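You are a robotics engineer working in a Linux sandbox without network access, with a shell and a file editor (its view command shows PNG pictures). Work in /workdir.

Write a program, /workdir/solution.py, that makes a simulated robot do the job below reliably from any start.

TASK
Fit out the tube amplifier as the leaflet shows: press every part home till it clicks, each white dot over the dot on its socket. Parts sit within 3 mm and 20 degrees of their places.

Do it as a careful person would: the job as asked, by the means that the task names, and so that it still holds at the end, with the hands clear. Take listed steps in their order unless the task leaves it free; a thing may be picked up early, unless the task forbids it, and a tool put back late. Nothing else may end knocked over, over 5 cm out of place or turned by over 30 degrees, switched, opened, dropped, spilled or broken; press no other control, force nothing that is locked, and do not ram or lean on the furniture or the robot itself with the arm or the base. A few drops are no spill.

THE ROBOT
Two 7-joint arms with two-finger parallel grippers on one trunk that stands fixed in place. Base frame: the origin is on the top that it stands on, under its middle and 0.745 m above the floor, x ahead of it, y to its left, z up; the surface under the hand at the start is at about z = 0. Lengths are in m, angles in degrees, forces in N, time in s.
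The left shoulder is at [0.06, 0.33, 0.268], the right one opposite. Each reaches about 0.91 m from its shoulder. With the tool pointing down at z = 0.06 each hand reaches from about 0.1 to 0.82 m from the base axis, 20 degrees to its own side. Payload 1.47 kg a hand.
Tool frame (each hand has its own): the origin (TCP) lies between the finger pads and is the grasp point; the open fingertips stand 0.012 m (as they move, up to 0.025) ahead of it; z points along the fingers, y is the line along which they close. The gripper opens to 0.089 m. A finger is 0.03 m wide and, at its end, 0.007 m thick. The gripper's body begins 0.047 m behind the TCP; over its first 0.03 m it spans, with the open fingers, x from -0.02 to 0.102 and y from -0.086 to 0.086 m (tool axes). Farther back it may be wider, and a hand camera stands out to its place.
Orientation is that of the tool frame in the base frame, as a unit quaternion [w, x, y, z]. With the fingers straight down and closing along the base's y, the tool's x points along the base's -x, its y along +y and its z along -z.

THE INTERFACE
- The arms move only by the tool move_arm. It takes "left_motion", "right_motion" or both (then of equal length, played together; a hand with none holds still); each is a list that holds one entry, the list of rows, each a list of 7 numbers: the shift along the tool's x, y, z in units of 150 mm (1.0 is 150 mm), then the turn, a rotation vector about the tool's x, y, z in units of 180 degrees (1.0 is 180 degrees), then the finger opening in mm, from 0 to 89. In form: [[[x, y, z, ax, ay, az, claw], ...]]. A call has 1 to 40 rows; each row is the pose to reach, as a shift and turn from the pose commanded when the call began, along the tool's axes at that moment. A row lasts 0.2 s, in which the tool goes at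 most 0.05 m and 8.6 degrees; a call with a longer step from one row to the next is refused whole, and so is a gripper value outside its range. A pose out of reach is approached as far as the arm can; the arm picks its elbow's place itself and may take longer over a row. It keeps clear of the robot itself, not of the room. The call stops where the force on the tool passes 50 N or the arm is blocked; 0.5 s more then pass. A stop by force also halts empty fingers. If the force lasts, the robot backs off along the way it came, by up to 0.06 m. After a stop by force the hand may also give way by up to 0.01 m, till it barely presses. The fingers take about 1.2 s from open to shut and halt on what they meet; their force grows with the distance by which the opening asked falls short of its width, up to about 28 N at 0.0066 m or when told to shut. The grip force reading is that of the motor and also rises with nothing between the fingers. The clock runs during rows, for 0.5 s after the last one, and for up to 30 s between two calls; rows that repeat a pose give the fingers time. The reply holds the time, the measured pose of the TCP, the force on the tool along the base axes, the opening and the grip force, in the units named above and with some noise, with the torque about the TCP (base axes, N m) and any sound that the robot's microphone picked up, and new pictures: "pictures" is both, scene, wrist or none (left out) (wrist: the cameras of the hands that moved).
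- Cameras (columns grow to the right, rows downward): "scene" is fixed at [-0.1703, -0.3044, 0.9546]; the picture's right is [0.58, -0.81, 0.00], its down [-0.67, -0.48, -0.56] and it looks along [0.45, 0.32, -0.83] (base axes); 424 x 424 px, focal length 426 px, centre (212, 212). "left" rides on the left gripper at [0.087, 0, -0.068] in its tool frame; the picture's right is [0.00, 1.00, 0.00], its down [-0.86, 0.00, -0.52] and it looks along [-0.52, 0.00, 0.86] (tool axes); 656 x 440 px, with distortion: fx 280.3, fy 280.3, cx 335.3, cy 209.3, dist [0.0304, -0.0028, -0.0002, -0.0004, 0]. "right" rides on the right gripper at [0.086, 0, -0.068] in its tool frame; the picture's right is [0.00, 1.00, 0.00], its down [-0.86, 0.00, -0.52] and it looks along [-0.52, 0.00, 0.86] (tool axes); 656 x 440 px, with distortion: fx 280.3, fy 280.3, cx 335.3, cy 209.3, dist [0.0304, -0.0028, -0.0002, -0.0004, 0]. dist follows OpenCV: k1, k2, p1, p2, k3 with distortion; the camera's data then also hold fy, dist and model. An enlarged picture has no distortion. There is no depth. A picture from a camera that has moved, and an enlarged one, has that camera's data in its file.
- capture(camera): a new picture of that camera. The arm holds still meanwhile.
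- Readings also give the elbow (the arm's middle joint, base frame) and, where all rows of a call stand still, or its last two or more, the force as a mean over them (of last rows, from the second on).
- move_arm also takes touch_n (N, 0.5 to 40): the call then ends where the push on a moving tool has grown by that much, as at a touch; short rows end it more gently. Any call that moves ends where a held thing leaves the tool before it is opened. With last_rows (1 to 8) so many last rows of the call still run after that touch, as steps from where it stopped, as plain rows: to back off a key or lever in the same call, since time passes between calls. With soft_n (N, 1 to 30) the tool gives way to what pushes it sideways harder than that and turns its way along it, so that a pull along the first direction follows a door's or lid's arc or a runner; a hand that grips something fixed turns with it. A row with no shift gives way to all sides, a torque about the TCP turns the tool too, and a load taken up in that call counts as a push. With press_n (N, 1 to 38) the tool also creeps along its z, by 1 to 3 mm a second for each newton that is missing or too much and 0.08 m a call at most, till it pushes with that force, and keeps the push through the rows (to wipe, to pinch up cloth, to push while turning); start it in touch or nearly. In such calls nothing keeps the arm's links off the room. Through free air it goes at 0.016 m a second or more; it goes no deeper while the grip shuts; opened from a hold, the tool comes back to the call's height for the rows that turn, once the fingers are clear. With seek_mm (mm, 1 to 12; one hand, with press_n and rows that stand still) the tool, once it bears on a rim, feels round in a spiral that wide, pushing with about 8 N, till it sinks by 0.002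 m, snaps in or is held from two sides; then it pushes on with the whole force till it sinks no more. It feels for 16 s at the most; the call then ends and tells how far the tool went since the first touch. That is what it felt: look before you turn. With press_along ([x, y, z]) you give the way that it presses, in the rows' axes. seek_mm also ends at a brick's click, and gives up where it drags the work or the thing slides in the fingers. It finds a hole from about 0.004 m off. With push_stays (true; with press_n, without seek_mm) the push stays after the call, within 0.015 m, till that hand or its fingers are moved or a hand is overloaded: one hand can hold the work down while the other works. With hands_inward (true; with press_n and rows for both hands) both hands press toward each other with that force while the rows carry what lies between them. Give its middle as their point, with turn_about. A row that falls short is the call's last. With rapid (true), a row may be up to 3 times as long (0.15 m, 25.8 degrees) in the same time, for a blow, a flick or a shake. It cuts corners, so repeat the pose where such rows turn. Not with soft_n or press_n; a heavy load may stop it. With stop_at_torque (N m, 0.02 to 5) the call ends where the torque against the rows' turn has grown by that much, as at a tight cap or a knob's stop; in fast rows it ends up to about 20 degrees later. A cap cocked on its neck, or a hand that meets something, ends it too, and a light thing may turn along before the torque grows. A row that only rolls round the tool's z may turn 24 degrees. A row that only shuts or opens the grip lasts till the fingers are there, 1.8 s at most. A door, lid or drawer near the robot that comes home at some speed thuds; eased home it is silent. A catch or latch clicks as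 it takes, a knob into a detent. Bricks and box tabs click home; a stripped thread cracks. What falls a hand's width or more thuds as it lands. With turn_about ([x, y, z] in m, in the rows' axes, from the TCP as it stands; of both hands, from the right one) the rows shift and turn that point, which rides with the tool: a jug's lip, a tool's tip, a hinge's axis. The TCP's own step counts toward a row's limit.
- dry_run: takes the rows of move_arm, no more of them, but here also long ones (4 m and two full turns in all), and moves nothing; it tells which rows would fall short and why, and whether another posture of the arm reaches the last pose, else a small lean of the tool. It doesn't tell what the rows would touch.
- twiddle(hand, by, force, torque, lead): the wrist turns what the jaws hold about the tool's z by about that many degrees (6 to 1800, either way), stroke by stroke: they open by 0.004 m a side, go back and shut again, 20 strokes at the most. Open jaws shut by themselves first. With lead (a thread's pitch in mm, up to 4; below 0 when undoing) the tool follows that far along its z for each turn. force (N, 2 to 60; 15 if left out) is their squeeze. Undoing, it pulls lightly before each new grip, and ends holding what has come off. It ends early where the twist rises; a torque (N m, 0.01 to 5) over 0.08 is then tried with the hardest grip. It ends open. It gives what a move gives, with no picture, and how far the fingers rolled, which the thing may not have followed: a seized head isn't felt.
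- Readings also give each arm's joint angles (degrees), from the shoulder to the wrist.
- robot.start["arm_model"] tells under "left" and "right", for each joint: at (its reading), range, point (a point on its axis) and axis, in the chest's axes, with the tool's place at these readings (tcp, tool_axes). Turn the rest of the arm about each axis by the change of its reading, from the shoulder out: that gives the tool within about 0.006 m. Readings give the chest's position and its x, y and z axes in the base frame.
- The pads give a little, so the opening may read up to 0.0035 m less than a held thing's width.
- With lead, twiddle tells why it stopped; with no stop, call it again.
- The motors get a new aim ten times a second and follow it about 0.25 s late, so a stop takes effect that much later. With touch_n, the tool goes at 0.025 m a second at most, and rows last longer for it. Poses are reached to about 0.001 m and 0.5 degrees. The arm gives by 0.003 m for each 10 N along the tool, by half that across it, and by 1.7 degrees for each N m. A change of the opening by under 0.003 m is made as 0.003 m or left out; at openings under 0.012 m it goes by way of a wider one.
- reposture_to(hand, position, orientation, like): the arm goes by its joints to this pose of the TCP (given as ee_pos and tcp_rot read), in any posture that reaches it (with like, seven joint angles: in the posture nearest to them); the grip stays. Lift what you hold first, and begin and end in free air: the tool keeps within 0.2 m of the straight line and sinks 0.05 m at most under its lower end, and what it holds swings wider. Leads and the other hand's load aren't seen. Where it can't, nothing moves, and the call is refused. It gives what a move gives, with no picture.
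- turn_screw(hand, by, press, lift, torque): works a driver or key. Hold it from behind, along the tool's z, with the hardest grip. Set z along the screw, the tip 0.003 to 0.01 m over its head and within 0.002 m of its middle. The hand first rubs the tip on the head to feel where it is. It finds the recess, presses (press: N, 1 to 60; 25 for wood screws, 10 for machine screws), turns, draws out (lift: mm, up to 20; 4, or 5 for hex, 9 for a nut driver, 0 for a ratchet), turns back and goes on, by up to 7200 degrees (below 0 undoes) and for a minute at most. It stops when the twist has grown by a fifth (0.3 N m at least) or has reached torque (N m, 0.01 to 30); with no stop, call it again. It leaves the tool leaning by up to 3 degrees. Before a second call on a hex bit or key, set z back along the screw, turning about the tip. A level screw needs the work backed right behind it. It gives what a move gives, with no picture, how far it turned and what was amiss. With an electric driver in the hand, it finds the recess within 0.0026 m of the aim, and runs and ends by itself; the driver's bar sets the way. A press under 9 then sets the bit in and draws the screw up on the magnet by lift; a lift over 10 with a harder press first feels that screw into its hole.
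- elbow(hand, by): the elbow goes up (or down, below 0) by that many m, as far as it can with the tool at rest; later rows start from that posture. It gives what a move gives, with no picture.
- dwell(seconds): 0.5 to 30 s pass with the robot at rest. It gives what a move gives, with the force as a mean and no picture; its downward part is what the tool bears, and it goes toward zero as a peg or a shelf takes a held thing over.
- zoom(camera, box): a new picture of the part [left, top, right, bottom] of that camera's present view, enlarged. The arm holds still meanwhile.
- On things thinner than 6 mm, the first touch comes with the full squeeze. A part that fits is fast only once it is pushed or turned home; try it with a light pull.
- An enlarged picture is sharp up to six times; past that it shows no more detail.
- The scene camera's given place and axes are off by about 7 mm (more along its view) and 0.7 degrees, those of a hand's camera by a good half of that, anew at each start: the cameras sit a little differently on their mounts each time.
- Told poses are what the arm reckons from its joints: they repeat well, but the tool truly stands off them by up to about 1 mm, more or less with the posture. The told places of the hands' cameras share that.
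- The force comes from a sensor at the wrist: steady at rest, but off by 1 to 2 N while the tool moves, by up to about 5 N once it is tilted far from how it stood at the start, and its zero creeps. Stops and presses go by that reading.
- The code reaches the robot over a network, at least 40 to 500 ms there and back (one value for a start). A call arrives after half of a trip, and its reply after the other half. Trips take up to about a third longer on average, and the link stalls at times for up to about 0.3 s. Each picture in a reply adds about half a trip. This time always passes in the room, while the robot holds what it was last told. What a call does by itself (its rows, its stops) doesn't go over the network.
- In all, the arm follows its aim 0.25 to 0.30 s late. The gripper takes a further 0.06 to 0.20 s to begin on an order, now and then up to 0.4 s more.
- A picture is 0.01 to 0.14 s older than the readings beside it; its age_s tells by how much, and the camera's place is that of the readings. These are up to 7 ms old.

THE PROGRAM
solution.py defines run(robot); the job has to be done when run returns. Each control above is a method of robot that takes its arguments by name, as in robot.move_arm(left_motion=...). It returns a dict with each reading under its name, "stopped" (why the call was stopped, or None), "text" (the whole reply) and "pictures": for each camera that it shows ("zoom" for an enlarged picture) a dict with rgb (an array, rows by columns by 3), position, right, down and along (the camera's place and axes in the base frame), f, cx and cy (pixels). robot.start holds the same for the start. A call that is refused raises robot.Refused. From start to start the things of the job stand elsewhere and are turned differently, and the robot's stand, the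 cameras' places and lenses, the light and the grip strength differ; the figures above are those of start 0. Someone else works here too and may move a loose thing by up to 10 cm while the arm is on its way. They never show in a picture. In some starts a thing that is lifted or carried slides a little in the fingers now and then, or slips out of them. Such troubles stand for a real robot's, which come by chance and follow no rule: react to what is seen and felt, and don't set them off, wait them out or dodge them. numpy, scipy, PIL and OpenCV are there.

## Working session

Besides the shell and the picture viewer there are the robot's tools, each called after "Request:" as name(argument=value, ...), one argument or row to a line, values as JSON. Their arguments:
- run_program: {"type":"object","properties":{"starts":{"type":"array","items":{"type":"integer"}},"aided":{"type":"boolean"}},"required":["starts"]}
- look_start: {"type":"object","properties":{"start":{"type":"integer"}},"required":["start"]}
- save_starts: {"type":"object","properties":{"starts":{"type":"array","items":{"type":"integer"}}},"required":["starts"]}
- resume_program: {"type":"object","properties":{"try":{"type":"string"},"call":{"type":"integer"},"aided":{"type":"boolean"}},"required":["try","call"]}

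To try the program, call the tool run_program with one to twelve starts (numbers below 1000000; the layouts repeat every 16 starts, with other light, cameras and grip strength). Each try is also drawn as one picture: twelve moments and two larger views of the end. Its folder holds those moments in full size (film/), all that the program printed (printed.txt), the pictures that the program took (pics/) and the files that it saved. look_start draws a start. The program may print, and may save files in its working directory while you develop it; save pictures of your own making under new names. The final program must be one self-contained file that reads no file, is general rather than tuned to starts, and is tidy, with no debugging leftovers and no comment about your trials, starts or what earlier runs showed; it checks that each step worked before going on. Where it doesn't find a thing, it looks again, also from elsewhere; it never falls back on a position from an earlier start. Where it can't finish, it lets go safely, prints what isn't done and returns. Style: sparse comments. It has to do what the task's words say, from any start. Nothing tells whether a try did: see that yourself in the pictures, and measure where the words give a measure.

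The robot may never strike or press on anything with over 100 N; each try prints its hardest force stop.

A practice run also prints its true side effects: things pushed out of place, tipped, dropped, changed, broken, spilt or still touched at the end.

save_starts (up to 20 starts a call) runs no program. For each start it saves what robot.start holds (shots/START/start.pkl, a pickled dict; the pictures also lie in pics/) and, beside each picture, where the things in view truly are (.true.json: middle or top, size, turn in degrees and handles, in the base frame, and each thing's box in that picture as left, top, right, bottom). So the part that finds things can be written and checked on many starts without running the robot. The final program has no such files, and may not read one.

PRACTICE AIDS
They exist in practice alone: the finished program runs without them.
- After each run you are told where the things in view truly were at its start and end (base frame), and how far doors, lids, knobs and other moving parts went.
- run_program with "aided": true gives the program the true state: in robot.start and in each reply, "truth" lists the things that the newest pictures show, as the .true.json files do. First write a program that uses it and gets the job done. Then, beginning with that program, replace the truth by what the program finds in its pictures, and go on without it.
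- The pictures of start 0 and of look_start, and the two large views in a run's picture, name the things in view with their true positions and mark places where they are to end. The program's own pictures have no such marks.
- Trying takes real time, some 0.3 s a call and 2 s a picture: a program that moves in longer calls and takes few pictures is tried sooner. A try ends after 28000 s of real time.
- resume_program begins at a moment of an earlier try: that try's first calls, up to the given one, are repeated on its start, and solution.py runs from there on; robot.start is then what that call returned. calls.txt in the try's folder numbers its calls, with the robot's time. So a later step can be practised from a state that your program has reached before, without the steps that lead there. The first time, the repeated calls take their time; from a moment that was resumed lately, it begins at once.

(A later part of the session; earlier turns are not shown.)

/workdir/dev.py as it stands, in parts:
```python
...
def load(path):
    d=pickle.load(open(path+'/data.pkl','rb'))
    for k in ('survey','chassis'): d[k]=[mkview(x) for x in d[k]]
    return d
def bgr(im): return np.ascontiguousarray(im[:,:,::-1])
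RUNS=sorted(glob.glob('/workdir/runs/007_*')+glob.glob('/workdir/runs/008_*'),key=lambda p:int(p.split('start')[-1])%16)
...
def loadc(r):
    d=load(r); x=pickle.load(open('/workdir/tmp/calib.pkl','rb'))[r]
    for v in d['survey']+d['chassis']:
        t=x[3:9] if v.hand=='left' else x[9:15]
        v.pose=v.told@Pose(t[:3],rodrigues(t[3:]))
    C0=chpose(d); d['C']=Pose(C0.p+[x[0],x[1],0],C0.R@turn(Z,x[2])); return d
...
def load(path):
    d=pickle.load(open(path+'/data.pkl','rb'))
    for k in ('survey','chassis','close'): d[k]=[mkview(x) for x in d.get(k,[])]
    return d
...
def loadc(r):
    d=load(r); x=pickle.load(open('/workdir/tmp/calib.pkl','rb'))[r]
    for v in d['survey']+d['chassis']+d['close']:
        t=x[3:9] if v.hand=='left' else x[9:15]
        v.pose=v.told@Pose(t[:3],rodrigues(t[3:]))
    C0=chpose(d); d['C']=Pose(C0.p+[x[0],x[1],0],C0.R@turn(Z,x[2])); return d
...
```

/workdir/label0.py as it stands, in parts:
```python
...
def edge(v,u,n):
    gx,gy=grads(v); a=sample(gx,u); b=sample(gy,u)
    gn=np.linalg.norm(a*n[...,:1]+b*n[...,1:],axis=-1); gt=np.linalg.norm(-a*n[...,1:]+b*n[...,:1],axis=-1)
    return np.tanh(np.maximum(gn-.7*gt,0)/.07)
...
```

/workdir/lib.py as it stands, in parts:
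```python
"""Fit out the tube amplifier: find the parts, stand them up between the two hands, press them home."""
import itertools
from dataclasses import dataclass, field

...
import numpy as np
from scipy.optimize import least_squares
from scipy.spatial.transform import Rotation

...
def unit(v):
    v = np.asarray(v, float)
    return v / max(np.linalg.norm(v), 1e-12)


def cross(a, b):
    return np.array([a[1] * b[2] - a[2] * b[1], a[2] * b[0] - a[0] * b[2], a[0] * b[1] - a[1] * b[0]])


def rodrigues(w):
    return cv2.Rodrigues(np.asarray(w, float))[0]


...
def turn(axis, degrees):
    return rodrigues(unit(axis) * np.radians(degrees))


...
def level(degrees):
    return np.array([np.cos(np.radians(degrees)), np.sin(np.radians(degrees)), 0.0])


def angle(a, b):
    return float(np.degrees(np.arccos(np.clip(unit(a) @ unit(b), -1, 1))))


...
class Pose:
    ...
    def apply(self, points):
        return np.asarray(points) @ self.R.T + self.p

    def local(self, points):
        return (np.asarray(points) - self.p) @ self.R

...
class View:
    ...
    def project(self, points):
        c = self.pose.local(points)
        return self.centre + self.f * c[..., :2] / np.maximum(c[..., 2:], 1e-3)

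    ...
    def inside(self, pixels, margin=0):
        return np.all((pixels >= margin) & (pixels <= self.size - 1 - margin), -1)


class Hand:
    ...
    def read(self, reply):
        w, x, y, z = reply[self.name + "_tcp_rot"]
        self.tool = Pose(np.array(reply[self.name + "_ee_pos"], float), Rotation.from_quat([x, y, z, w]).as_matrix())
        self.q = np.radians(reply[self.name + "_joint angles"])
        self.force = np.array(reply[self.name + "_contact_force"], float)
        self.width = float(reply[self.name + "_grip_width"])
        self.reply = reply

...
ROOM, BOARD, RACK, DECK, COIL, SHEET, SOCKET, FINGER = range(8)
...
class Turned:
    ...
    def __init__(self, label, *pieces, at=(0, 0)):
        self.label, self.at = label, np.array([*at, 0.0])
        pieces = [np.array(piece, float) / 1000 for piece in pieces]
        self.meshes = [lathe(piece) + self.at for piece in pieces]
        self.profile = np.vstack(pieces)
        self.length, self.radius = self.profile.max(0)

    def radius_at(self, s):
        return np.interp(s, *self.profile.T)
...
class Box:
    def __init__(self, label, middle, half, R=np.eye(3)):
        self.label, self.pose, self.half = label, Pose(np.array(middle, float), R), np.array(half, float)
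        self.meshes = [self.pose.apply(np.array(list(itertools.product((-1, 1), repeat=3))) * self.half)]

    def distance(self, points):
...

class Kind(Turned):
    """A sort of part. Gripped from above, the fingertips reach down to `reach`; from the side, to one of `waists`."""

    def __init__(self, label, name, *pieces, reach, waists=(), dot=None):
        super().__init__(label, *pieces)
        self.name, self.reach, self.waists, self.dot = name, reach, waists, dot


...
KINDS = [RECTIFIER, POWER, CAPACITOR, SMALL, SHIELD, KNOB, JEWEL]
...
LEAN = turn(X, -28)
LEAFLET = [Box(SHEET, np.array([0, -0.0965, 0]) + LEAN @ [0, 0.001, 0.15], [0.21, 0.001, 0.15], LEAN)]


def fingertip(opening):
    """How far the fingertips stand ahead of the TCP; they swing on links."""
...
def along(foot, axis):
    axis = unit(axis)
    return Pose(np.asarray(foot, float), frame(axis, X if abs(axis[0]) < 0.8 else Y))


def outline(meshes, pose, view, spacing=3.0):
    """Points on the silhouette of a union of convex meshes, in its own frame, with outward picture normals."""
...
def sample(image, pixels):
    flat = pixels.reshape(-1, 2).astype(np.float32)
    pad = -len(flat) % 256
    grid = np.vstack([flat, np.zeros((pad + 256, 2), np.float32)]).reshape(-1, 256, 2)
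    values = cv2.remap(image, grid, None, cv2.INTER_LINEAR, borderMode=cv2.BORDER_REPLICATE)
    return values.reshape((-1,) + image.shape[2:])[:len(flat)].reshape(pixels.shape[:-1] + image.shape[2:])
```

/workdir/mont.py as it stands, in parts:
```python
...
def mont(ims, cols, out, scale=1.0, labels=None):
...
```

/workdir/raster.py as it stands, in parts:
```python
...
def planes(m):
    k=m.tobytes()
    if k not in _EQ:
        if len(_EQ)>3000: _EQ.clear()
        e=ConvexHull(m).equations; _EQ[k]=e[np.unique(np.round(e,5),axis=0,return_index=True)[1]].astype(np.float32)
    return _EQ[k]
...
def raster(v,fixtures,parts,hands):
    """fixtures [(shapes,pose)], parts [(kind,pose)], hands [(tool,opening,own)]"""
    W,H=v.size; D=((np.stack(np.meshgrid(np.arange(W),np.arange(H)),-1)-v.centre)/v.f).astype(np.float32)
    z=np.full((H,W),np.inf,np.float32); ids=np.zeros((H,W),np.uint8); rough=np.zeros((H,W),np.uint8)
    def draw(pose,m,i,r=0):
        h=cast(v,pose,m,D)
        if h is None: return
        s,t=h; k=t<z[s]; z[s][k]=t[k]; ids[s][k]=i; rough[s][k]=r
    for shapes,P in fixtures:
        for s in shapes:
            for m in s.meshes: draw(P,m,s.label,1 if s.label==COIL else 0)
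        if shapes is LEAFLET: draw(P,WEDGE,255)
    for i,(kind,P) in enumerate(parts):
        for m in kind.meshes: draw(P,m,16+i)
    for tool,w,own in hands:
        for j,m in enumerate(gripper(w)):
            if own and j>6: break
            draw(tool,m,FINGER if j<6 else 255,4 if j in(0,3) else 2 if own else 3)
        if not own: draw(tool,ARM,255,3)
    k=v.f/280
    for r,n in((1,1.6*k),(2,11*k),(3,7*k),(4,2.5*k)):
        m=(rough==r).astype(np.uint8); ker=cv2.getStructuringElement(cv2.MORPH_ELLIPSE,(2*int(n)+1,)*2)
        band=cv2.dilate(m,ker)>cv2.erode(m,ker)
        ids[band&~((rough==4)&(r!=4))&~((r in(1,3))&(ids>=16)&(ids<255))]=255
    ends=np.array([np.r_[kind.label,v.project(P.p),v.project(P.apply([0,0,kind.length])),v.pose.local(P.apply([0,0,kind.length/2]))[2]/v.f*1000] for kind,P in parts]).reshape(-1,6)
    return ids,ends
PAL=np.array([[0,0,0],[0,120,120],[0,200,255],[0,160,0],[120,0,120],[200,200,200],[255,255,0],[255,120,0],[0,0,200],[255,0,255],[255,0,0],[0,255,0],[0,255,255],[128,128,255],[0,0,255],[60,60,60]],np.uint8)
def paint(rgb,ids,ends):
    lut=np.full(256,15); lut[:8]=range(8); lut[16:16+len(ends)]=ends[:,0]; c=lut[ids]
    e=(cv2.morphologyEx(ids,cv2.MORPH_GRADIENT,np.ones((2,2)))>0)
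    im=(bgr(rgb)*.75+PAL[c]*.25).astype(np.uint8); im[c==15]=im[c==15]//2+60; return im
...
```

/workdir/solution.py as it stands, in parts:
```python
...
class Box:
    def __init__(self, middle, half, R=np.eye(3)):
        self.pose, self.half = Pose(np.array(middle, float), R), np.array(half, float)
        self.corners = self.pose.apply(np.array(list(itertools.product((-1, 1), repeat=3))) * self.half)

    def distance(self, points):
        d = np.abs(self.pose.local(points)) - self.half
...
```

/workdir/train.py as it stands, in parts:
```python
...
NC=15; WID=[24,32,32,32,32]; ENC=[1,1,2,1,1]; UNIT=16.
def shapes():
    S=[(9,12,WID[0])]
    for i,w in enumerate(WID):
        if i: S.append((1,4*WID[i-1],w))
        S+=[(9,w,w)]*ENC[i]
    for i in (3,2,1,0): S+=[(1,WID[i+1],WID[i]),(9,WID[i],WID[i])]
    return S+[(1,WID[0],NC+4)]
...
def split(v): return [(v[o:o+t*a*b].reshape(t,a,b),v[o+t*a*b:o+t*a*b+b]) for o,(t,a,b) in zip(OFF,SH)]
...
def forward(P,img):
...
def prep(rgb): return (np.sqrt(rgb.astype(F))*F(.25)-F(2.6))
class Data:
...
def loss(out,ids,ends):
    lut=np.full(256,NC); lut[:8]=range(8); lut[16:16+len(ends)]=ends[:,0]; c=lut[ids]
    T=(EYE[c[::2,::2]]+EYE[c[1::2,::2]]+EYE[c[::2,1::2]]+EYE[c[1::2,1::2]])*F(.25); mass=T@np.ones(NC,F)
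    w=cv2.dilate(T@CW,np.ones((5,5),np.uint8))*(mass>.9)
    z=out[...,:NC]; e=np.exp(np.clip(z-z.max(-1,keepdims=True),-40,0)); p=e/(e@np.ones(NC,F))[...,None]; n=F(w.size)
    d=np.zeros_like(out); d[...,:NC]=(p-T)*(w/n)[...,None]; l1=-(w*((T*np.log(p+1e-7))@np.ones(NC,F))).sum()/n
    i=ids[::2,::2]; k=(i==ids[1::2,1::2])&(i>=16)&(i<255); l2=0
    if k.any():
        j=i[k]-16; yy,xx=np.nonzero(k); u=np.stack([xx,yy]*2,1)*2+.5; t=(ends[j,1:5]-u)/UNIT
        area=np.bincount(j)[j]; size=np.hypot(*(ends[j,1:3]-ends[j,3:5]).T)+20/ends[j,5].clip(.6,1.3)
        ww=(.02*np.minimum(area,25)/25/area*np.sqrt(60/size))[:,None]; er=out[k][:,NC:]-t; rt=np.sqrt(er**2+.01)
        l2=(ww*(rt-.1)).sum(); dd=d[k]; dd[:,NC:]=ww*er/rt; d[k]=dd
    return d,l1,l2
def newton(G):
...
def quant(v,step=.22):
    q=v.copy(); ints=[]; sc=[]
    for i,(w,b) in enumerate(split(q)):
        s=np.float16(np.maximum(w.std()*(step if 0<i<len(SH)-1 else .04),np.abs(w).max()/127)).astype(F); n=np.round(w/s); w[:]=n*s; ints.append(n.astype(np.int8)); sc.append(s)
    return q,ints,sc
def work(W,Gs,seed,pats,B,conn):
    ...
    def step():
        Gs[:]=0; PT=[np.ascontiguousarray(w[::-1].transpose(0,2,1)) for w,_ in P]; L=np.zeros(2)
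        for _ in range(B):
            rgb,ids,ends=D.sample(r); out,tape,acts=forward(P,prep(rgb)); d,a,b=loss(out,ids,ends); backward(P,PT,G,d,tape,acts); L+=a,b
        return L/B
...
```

View /workdir/tmp/m.png

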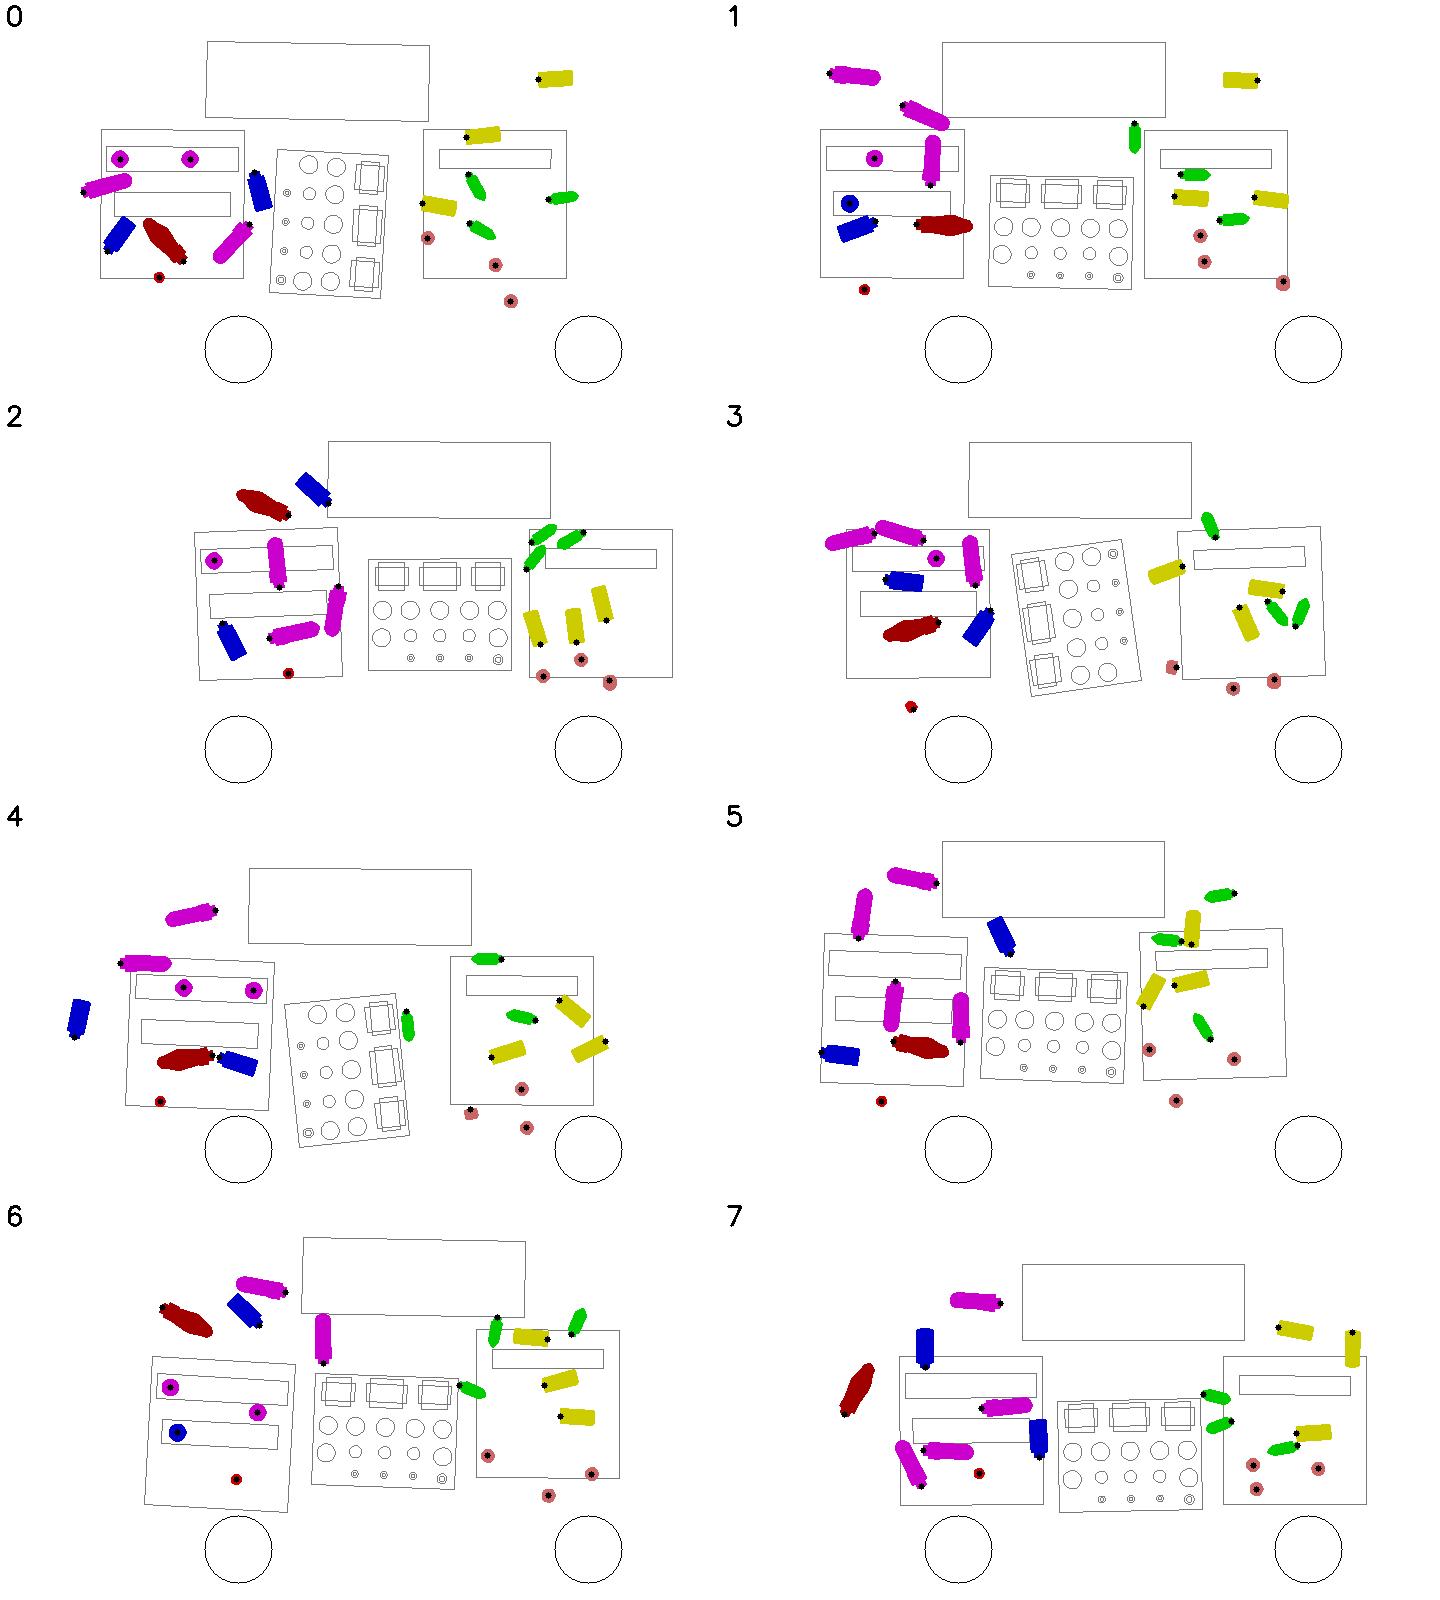

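View /workdir/tmp/m2.png

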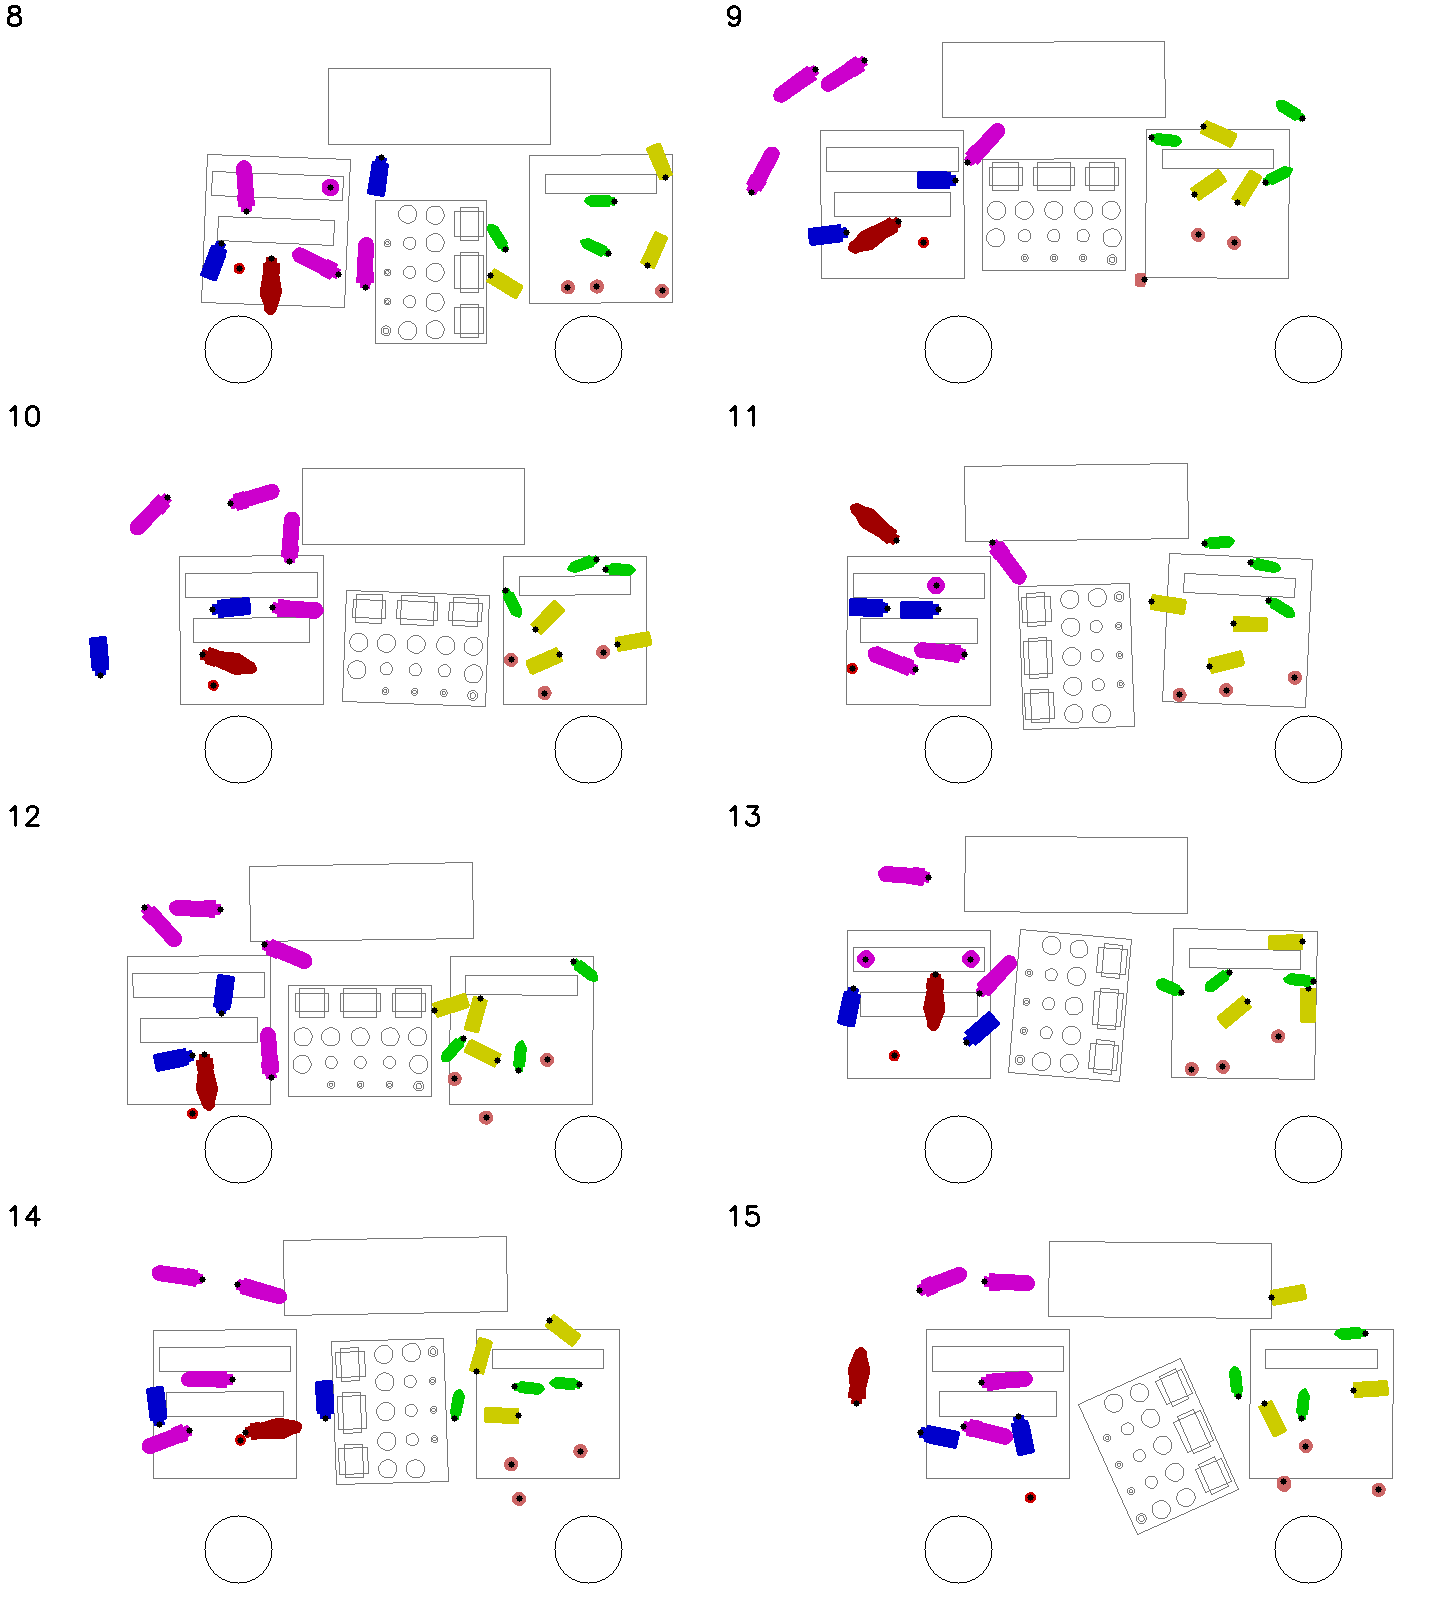

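```bash
cd /workdir && cat tmp/train1.log && cat > src/d_sight.py <<'E'


# ---------------------------------------------------------------- sight

class Net:
    """A small U-Net. For every second pixel it gives the odds of each label and the way to its part's two ends."""

    def __init__(self):
        data, self.layers = lzma.decompress(base64.b85decode("".join(WEIGHTS.split()))), []
        while data:
            taps, fed, made = data[:3]
            numbers = np.frombuffer(data, np.float32, 1 + made, 3)
            weights = np.frombuffer(data, np.int8, taps * fed * made, 3 + numbers.nbytes)
            self.layers.append((weights.reshape(taps, fed, made).astype(np.float32) * numbers[0], numbers[1:]))
            data = data[3 + numbers.nbytes + weights.nbytes:]

    @staticmethod
    def convolve(x, layer):
        (weights, bias), (high, wide, deep) = layer, x.shape
        if len(weights) == 1:
            return (x.reshape(-1, deep) @ weights[0] + bias).reshape(high, wide, -1)
        flat = np.pad(x, ((1, 2), (1, 1), (0, 0))).reshape(-1, deep)
        y = np.tile(bias, (high * (wide + 2), 1))
        for first in range(0, len(y), 512):
            block = y[first:first + 512]
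            for tap, w in enumerate(weights):
                at = first + tap // 3 * (wide + 2) + tap % 3
                block += flat[at:at + len(block)] @ w
        return y.reshape(high, wide + 2, -1)[:, :wide]

    def __call__(self, rgb):
        high, wide = rgb.shape[:2]
        x = np.pad(np.sqrt(rgb.astype(np.float32)) / 4 - np.float32(2.6),
                   ((0, -high % 32), (0, -wide % 32), (0, 0)), "reflect")
        layers, skips = iter(self.layers), []
        for depth in (1, 1, 2, 1, 1):
            h, w = x.shape[0] // 2, x.shape[1] // 2
            x = x.reshape(h, 2, w, 2, -1).transpose(0, 2, 1, 3, 4).reshape(h, w, -1)
            x = np.maximum(self.convolve(x, next(layers)), 0)
            for _ in range(depth):
                x = np.maximum(x + self.convolve(x, next(layers)), 0)
            skips.append(x)
        for skip in skips[-2::-1]:
            x = np.maximum(skip + self.convolve(x, next(layers)).repeat(2, 0).repeat(2, 1), 0)
            x = np.maximum(x + self.convolve(x, next(layers)), 0)
        out = self.convolve(x, next(layers))[:high // 2, :wide // 2]
        odds = np.exp(np.maximum(out[..., :-4] - out[..., :-4].max(-1, keepdims=True), -30))
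        return odds / odds.sum(-1, keepdims=True), 16 * out[..., -4:]


@dataclass(eq=False)
class Spot:
    """A part as it shows in one picture."""
    view: View
    odds: np.ndarray
    ends: np.ndarray
    area: int

    @property
    def middle(self):
        return self.ends.mean(0)


@functools.lru_cache(None)
def network():
    return Net()


def study(view):
    """Label the picture and gather the pixels that point to the same middle into spots."""
    odds, ways = network()(view.rgb)
    view.odds, view.spots = np.round(255 * odds).astype(np.uint8), []
    rows, columns = np.nonzero(odds[..., FINGER + 1:].sum(-1) > 0.6)
    ends = ways[rows, columns].reshape(-1, 2, 2) + (2 * np.c_[columns, rows] + 0.5)[:, None]
    middles, kinds = ends.mean(1), odds[rows, columns, FINGER + 1:]
    left = view.inside(middles)
    while left.sum() >= 12:
        votes = np.zeros(odds.shape[:2], np.float32)
        np.add.at(votes, tuple((middles[left, ::-1] // 2).astype(int).T), 1)
        _, most, _, peak = cv2.minMaxLoc(cv2.GaussianBlur(votes, (0, 0), 1.5))
        if most < 0.7:
            break
        off = np.linalg.norm(middles - 2 * np.array(peak) - 1, axis=1)
        core = left & (off < 7)
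        length = np.median(np.linalg.norm(ends[core, 1] - ends[core, 0], axis=1))
        mine = left & (off < 9 + 0.13 * length)
        view.spots.append(Spot(view, kinds[mine].mean(0), np.median(ends[core], 0), int(mine.sum())))
        left &= ~mine
    return view


def odds_at(view, pixels, first, last=None):
    """Summed odds of the labels first..last at the given pixels."""
    labels = view.odds[..., first:(first if last is None else last) + 1]
    plane = labels[..., 0] if last is None else cv2.add(*np.array_split(labels, 1), 0).sum(-1, dtype=np.uint16)
    return sample(plane.astype(np.float32), (pixels - 0.5) / 2) / 255
E
python3 - <<'E'
import re
s=open('/workdir/src/d_sight.py').read()
s=s[:s.index('def odds_at')]
s+='''def odds_at(view, pixels):
    return sample(view.odds, (pixels - 0.5) / 2) / np.float32(255)


@dataclass(eq=False)
class Thing:
    """Shapes at a pose. Fixtures only slide and turn on the table; a part may lie any way."""
    shapes: list
    pose: Pose
    support: float = 0.0
    matched: int = 0

    @property
    def kind(self):
        return self.shapes[0] if isinstance(self.shapes[0], Kind) else None

    @property
    def middle(self):
        return self.pose.apply(Z * self.kind.length / 2) if self.kind else self.pose.p

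    @property
    def ends(self):
        return self.pose.apply([[0, 0, 0], [0, 0, self.kind.length]])

    @property
    def tilt(self):
        return angle(self.pose.axis, Z)

    def freedom(self):
        """The shifts and turns about its middle that a fit may make, each scaled by how far it may be off."""
        if not self.kind:
            return np.eye(6)[:, [0, 1, 5]] * [0.005, 0.005, 0.03]
        return block_diag(0.005 * np.eye(3), 0.25 * self.pose.R[:, :2])

    def nudge(self, twist):
        R, middle = rodrigues(twist[3:]), self.middle
        self.pose = Pose(middle + twist[:3] + R @ (self.pose.p - middle), R @ self.pose.R)


def meeting(origins, directions):
    """The point nearest to all the given rays."""
    across = np.array([np.eye(3) - np.outer(unit(d), unit(d)) for d in directions])
    return np.linalg.solve(across.sum(0) + 1e-9 * np.eye(3), np.einsum("nij,nj->i", across, origins))


def find_parts(views):
    """Parts that show in at least two of the pictures."""
    spots = [spot for view in views for spot in view.spots]
    if not spots:
        return []
    eyes = np.array([spot.view.pose.p for spot in spots])
    rays = np.array([unit(spot.view.rays(spot.middle)) for spot in spots])
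    odds = np.array([spot.odds for spot in spots])
    owner = np.array([views.index(spot.view) for spot in spots])
    worth = np.array([min(1.0, spot.area / 60) * (0.5 + 0.5 * spot.view.inside(spot.ends).all()) for spot in spots])
    alike, guesses = odds @ odds.T > 0.15, []
    for i, j in zip(*np.nonzero(np.triu(alike) & (owner[:, None] != owner) & (rays @ rays.T < 0.99))):
        point = meeting(eyes[[i, j]], rays[[i, j]])
        miss = np.linalg.norm(np.cross(point - eyes, rays), axis=1)
        if max(miss[i], miss[j]) < 0.01 and -0.005 < point[2] < 0.125:
            guesses.append(worth * (alike[i] & alike[j]) * np.clip(1 - (miss / 0.016) ** 2, 0, None))
    parts, guesses = [], np.array(guesses).reshape(-1, len(spots))
    while len(guesses) and guesses.sum(1).max() > 0.8:
        votes = guesses[guesses.sum(1).argmax()].copy()
        guesses[:, votes > 0] = 0
        group = [max(np.nonzero(owner == k)[0], key=votes.__getitem__) for k in set(owner[votes > 0])]
        if len(group) > 1:
            parts.append(part_from([spots[i] for i in group], votes[group]))
    return parts


def part_from(spots, weights):
    """The part whose ends fall best on those of the spots."""
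    kind = KINDS[int(np.argmax(weights @ [spot.odds for spot in spots]))]
    middle = meeting([spot.view.pose.p for spot in spots], [spot.view.rays(spot.middle) for spot in spots])
    axes = np.array([np.cos(up) * level(round_) + np.sin(up) * Z
                     for up in np.radians(np.arange(-90, 91, 6)) for round_ in range(0, 360, 6)])
    cost = np.zeros(len(axes))
    for spot, weight in zip(spots, weights):
        ends = spot.view.project(middle + np.multiply.outer([-0.5, 0.5], kind.length * axes))
        off = np.linalg.norm(ends[1] - ends[0] - (spot.ends[1] - spot.ends[0]), axis=1)
        cost += weight * np.sqrt(off ** 2 + 9)
    axis = axes[cost.argmin()]
    return Thing([kind], along(middle - axis * kind.length / 2, axis))


def edges(thing, view, reach):
    """Outline points, their picture normals, how far off the labels change there, and how many points find no edge."""
    found, missed = [], 0
    steps = np.arange(-reach, reach + 0.5)
    for shape in thing.shapes:
        corners = view.pose.local(thing.pose.apply(shape.corners))
        if shape.label in (ROOM, COIL) or corners[:, 2].min() < 0.02:
            continue
        pixels = view.centre + view.f * corners[:, :2] / corners[:, 2:]
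        if np.any(pixels.max(0) < 0) or np.any(pixels.min(0) > view.size):
            continue
        points, normals = outline(shape.meshes, thing.pose, view)
        points = thing.pose.apply(points)
        odds = odds_at(view, view.project(points)[:, None] + steps[:, None] * normals[:, None])
        own, ground = odds[..., shape.label], odds[..., :min(shape.label, FINGER)].sum(-1)
        lead, plain = own - ground, own + ground > 0.6
        crossing = (lead[:, :-1] > 0) & (lead[:, 1:] <= 0) & plain[:, :-1] & plain[:, 1:]
        offs = np.where(crossing, steps[:-1] + lead[:, :-1] / np.maximum(-np.diff(lead), 1e-6), np.inf)
        off = offs[np.arange(len(offs)), np.abs(offs).argmin(1)]
        missed += np.sum(plain.all(1) & (np.abs(off) > 2.5))
        found.append(np.c_[points, normals, off][np.isfinite(off)])
    found = np.vstack(found + [np.zeros((0, 6))])
    return found[:, :3], found[:, 3:5], found[:, 5], missed


def fit(things, views, reaches=(8, 5, 3, 3), slack=None):
    """Move the things till their outlines lie on the labels' edges.

    With slack (shift, turn) each hand's camera may also move on its mount; those moves are returned."""
    hands = sorted({view.hand for view in views}) if slack else []
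    trims, loose = {hand: Pose() for hand in hands}, np.repeat(slack or (0, 0), 3)
    starts = np.cumsum([0] + [thing.freedom().shape[1] for thing in things] + [6] * len(hands))
    moved = np.zeros(starts[-1])
    for reach in reaches:
        H, g = np.eye(len(moved)), -moved
        for k, thing in enumerate(things):
            thing.matched = lost = 0
            for view in views:
                points, normals, off, missed = edges(thing, view, reach)
                thing.matched, lost = thing.matched + np.sum(np.abs(off) <= 2.5), lost + missed
                c = view.pose.local(points)
                slope = view.f / c[:, 2:] * np.c_[normals, -np.sum(normals * c[:, :2], 1) / c[:, 2]]
                pull = slope @ view.pose.R.T
                J = np.c_[pull, np.cross(points - thing.middle, pull)] @ thing.freedom()
                at = np.arange(starts[k], starts[k + 1])
                if slack:
                    J = np.c_[J, -np.c_[slope, np.cross(c, slope)] * loose]
                    at = np.r_[at, starts[len(things) + hands.index(view.hand)] + np.arange(6)]
                weight = (0.5 if thing.kind else 0.2) / (1 + (off / (0.4 * reach)) ** 2)
                H[np.ix_(at, at)] += J.T @ (weight[:, None] * J)
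                g[at] += J.T @ (weight * off)
            thing.support = thing.matched / (thing.matched + lost + 1)
        step = np.linalg.solve(H, g)
        moved += step
        steps = np.split(step, starts[1:-1])
        for thing, mine in zip(things, steps):
            thing.nudge(thing.freedom() @ mine)
        for hand, mine in zip(hands, steps[len(things):]):
            change = Pose(mine[:3] * loose[:3], rodrigues(mine[3:] * loose[3:]))
            trims[hand] = trims[hand] @ change
            for view in views:
                view.pose = view.pose @ change if view.hand == hand else view.pose
    return trims


def locate(shapes, views, yaws, taken=()):
    """The pose at which a plan of the shapes best matches the labels, laid out on the table."""
    cell = 0.005
    grid = np.stack(np.meshgrid(np.arange(0, 0.8, cell), np.arange(-0.75, 0.85, cell), [0.0]), -1)[:, :, 0]
    free = np.ones(grid.shape[:2], bool)
    for thing in taken:
        free &= thing.shapes[0].distance(thing.pose.local(grid)) > 0
    labels = sorted({shape.label for shape in shapes} - {ROOM})
    maps = []
    for label in labels:
        height = np.median([shape.corners[:, 2].max() for shape in shapes if shape.label == label])
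        total, count = np.zeros((2,) + grid.shape[:2], np.float32)
        for view in views:
            pixels = view.project(grid + Z * height)
            seen = view.inside(pixels) & free
            odds = odds_at(view, pixels[seen])
            total[seen] += odds[:, label]
            count[seen] += 1 - odds[:, FINGER:].sum(1)
        maps.append(total / (count + 0.3))
    best = -np.inf, None
    for yaw in yaws:
        R, plan = turn(Z, yaw), np.zeros((97, 97), np.uint8)
        for shape in shapes:
            hull = cv2.convexHull((((np.vstack(shape.meshes) @ R.T)[:, :2] / cell + 48) * 16).astype(np.int32))
            cv2.fillConvexPoly(plan, hull, shape.label, shift=4)
        around = cv2.dilate(plan, np.ones((9, 9), np.uint8)) > 0
        score = sum(cv2.filter2D(odds, -1, np.float32((plan == label) - 0.5 * (around & (plan != label))),
                                 borderType=cv2.BORDER_CONSTANT) for label, odds in zip(labels, maps))
        _, most, _, (column, row) = cv2.minMaxLoc(score)
        if most > best[0]:
            best = most, Pose(grid[row, column], R)
    return best[1]
'''
open('/workdir/src/d_sight.py','w').write(s)
s=open('/workdir/src/a_base.py').read()
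s=s.replace("import itertools\n","import base64\nimport functools\nimport itertools\nimport lzma\n").replace("from scipy.optimize import least_squares\n","from scipy.linalg import block_diag\nfrom scipy.spatial import ConvexHull\n")
open('/workdir/src/a_base.py','w').write(s)
s=open('/workdir/src/c_shapes.py').read()
s=s.replace("""        self.length, self.radius = self.profile.max(0)
""","""        self.length, self.radius = self.profile.max(0)
        self.corners = self.at + list(itertools.product(*[(-self.radius, self.radius)] * 2, self.profile[[0, -1], 0]))
""").replace("""        self.meshes = [self.pose.apply(np.array(list(itertools.product((-1, 1), repeat=3))) * self.half)]
""","""        self.corners = self.pose.apply(np.array(list(itertools.product((-1, 1), repeat=3))) * self.half)
        self.meshes = [self.corners]
""").replace('''class Kind(Turned):''','''class Hull:
    def __init__(self, corners):
        self.label, self.corners = ROOM, np.array(corners, float)
        self.planes = np.unique(ConvexHull(self.corners).equations.round(6), axis=0)

    def distance(self, points):
        return (points @ self.planes[:, :3].T + self.planes[:, 3]).max(-1)


class Kind(Turned):''').replace('''[0.21, 0.001, 0.15], LEAN)]
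''','''[0.21, 0.001, 0.15], LEAN)]
LEAFLET.append(Hull([*LEAFLET[0].corners, [-0.21, 0.0965, 0], [0.21, 0.0965, 0]]))
LEAFLET_FOOT = [Box(SHEET, [0, -0.0765, 0], [0.215, 0.02, 0.002])]
''')
open('/workdir/src/c_shapes.py','w').write(s)
s=open('/workdir/raster.py').read()
s=s.replace("        for s in shapes:\n            for m in s.meshes","        for s in shapes:\n            if s.label==ROOM: continue\n            for m in s.meshes")
open('/workdir/raster.py','w').write(s)
E
cat > pack.py <<'E'
import sys, lzma, base64, numpy as np, train
V=np.load(sys.argv[1]); q,ints,sc=train.quant(V); b=b''
for (w,bias),n,s in zip(train.split(q),ints,sc): b+=bytes(w.shape)+np.r_[s,bias.astype(np.float16)].astype(np.float32).tobytes()+n.tobytes()
t=base64.b85encode(lzma.compress(b,filters=[dict(id=lzma.FILTER_LZMA2,preset=9,lc=0,lp=0,pb=0,nice_len=2,depth=1,mf=lzma.MF_HC3,mode=lzma.MODE_NORMAL)])).decode()
open('/workdir/tmp/weights.py','w').write('\n\n# The layers of Net, packed.\nWEIGHTS = """\n'+''.join(t[i:i+120]+'\n' for i in range(0,len(t),120))+'"""\n'); print(len(t))
E
cat > build.py <<'E'
import sys, glob
s=''.join(open(f).read() for f in sorted(glob.glob('/workdir/src/*.py'))); w=open('/workdir/tmp/weights.py').read()
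open('/workdir/lib.py','w').write(s+w)
args=sys.argv[1:]
if args!=['lib']:
    for a in args: s+='\n\n'+open(a).read()
    open('/workdir/solution.py','w').write(s+w)
E
export OMP_NUM_THREADS=1; python3 pack.py tmp/net1.npy; python3 build.py lib; python3 - <<'E'
from raster import *
import time
d=loadc(RUNS[21]); ims=[]
for v in d['survey'][:6]:
    t=time.process_time(); study(v); print(time.process_time()-t,len(v.spots))
    im=cv2.resize((v.odds/255.)@PAL[:15],None,fx=2,fy=2); im=(im*.5+bgr(v.rgb)*.5).astype(np.uint8)
    for s in v.spots:
        a,b=s.ends.astype(int).tolist(); cv2.line(im,a,b,(255,255,255),1); cv2.circle(im,a,3,(255,255,255),-1)
    ims.append(im)
mont(ims,2,'tmp/m.png',1)
E
cat tmp/train1.log
```

```text
50 [3.4038 0.1592] 5
500 [1.7368 0.1689] 41
1000 [1.1487 0.1617] 81
1500 [0.9918 0.1601] 120
2000 [0.9388 0.1636] 158
2500 [0.8621 0.1584] 196
3000 [0.8499 0.1614] 233
3500 [0.8483 0.1638] 271
4000 [0.8016 0.1609] 307
4500 [0.815  0.1611] 341
85800
0.13306932999999999 61
0.16247328 113
0.11415451999999993 70
0.09709603 54
0.08908031000000005 41
0.08635596000000001 40
50 [3.4038 0.1592] 5
500 [1.7368 0.1689] 41
1000 [1.1487 0.1617] 81
1500 [0.9918 0.1601] 120
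2000 [0.9388 0.1636] 158
2500 [0.8621 0.1584] 196
3000 [0.8499 0.1614] 233
3500 [0.8483 0.1638] 271
4000 [0.8016 0.1609] 307
4500 [0.815  0.1611] 341
```

```bash
cd /workdir && pkill -f train.py; export OMP_NUM_THREADS=1; python3 - <<'E'
import numpy as np, train
old=train.split(np.load('tmp/net1.npy'))
s=open('train.py').read()
s=s.replace("NC+4)]","NC+6)]")
a=s.index("        j=i[k]-16; yy,xx"); b=s.index("    return d,l1,l2")
s=s[:a]+'''        j=i[k]-16; yy,xx=np.nonzero(k); u=np.stack([xx,yy],1)*2+.5; mid=(ends[:,1:3]+ends[:,3:5])/2; h=(ends[:,3:5]-ends[:,1:3])/2; n=np.hypot(*h.T)[:,None]+1e-6
        t=np.c_[(mid[j]-u)/UNIT,(np.c_[h[:,0]**2-h[:,1]**2,2*h[:,0]*h[:,1]]/n/UNIT)[j],(h/np.maximum(n,6))[j]]
        area=np.bincount(j)[j]; size=2*n[j,0]+20/ends[j,5].clip(.6,1.3)
        ww=(.15*np.minimum(area,40)/40/area)[:,None]*np.c_[np.sqrt(60/size)[:,None]*[1,1,.6,.6],np.where(ends[j,0]==12,1.,.5)[:,None]*[1,1]]
        er=out[k][:,NC:]-t; eps=np.array([.1]*4+[.7]*2); rt=np.sqrt(er**2+eps**2)
        l2=(ww*(rt-eps)).sum(0).reshape(3,2).sum(1); dd=d[k]; dd[:,NC:]=ww*er/rt; d[k]=dd
'''+s[b:]
s=s.replace("; l2=0\n","; l2=np.zeros(3)\n").replace("L=np.zeros(2)","L=np.zeros(4)").replace("L+=a,b","L+=np.r_[a,b]")
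open('train.py','w').write(s)
import importlib; importlib.reload(train)
V=np.zeros(train.OFF[-1],np.float32)
for (w,b),(w0,b0) in zip(train.split(V),old):
    if w.shape==w0.shape: w[:]=w0; b[:]=b0
    else: w[...,:15]=w0[...,:15]; b[:15]=b0[:15]; w[...,15:]=np.random.normal(0,.01,w[...,15:].shape)
np.save('tmp/net1b.npy',V)
s=open('src/d_sight.py').read()
s=s.replace("""        odds = np.exp(np.maximum(out[..., :-4] - out[..., :-4].max(-1, keepdims=True), -30))
        return odds / odds.sum(-1, keepdims=True), 16 * out[..., -4:]
""","""        odds = np.exp(np.maximum(out[..., :-6] - out[..., :-6].max(-1, keepdims=True), -30))
        return odds / odds.sum(-1, keepdims=True), out[..., -6::2] + 1j * out[..., -5::2]
""").replace('''"""A small U-Net. For every second pixel it gives the odds of each label and the way to its part's two ends."""''','''"""A small U-Net. For every second pixel it gives the odds of each label and, as complex numbers,
    the way to its part's middle, that part's half length at twice its angle, and the way from foot to top."""''')
s=s.replace("""    ends = ways[rows, columns].reshape(-1, 2, 2) + (2 * np.c_[columns, rows] + 0.5)[:, None]
    middles, kinds = ends.mean(1), odds[rows, columns, FINGER + 1:]
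""","""    ways, kinds = ways[rows, columns], odds[rows, columns, FINGER + 1:]
    middles = 2 * np.c_[columns, rows] + 0.5 + 16 * np.c_[ways[:, 0].real, ways[:, 0].imag]
""").replace("""        core = left & (off < 7)
        length = np.median(np.linalg.norm(ends[core, 1] - ends[core, 0], axis=1))
        mine = left & (off < 9 + 0.13 * length)
        view.spots.append(Spot(view, kinds[mine].mean(0), np.median(ends[core], 0), int(mine.sum())))
""","""        core = left & (off < 7)
        doubled = 16 * ways[core, 1].mean()
        mine = left & (off < 9 + 0.25 * abs(doubled))
        way = np.exp(0.5j * np.angle(doubled))
        view.spots.append(Spot(view, kinds[mine].mean(0), int(mine.sum()), np.median(middles[core], 0),
                               abs(doubled) * np.array([way.real, way.imag]), (ways[mine, 2].mean() / way).real))
""").replace('''    ends: np.ndarray
    area: int

    @property
    def middle(self):
        return self.ends.mean(0)
''','''    area: int
    middle: np.ndarray
    half: np.ndarray
    sense: float

    @property
    def whole(self):
        return self.view.inside(self.middle + [self.half, -self.half]).all()
''').replace("spot.view.inside(spot.ends).all())","spot.whole)").replace("""        off = np.linalg.norm(ends[1] - ends[0] - (spot.ends[1] - spot.ends[0]), axis=1)
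        cost += weight * np.sqrt(off ** 2 + 9)
    axis = axes[cost.argmin()]
    return Thing([kind], along(middle - axis * kind.length / 2, axis))
""","""        half = (ends[1] - ends[0]) / 2
        agreement = half @ spot.half
        cost += weight * np.sqrt(np.sum(half ** 2, 1) + spot.half @ spot.half - 2 * np.abs(agreement) + 4)
        sense += weight * spot.sense * np.tanh(agreement / 25)
    best = np.argmin(cost - 0.01 * sense)
    axis = axes[best] * np.copysign(1, sense[best])
    return Thing([kind], along(middle - axis * kind.length / 2, axis), sense=abs(sense[best]))
""").replace("    cost = np.zeros(len(axes))\n","    cost, sense = np.zeros((2, len(axes)))\n").replace("    matched: int = 0\n","    matched: int = 0\n    sense: float = 0.0\n")
open('src/d_sight.py','w').write(s)
E
(nohup nice python3 train.py net2 tmp/net1b.npy 30000 0.01 "[('a*',1)]" > tmp/train2.log 2>&1 &); sleep 300; cat tmp/train2.log
```

```text
50 [0.7244 0.3533 0.3354 0.105 ] 3
500 [0.7732 0.2978 0.3291 0.1018] 34
1000 [0.7918 0.2841 0.3123 0.1022] 68
1500 [0.7769 0.2733 0.2845 0.0989] 103
2000 [0.7843 0.2655 0.2672 0.0991] 137
2500 [0.779  0.2653 0.2597 0.1002] 171
3000 [0.7765 0.2549 0.2464 0.0997] 205
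3500 [0.7764 0.2493 0.2387 0.101 ] 243
4000 [0.7719 0.2527 0.2387 0.1013] 283
```

```bash
cd /workdir && export OMP_NUM_THREADS=1; cat > tmp/showtr.py <<'E'
import sys; sys.path.insert(0,'/workdir')
from raster import *; import train
D=train.Data(eval(sys.argv[2])); r=np.random.default_rng(1); P=train.split(np.load(sys.argv[1])); ims=[]
for i in range(12):
    rgb,ids,ends=D.sample(r); out=train.forward(P,train.prep(rgb))[0]; rgb=rgb.astype(np.uint8)
    im=paint(rgb,ids,ends)
    for j,e in enumerate(ends):
        if (ids==16+j).any(): cv2.line(im,e[1:3].astype(int).tolist(),e[3:5].astype(int).tolist(),(255,255,255),1)
    p=np.exp(out[...,:15]); p/=p.sum(-1,keepdims=True); b=(cv2.resize(p@PAL[:15],None,fx=2,fy=2)*.5+bgr(rgb)*.5).astype(np.uint8)
    for y,x in np.argwhere(p[...,8:].sum(-1)>.6): 
        q=(np.array([x,y])*2+.5+16*out[y,x,15:17]).astype(int).clip(0,159); b[q[1],q[0]]=255
    ims+=[im,b]
mont(ims,6,'tmp/m.png',1.5)
E
python3 tmp/showtr.py tmp/net2.npy "[('a*',1)]"
```

```text
(no output)
```

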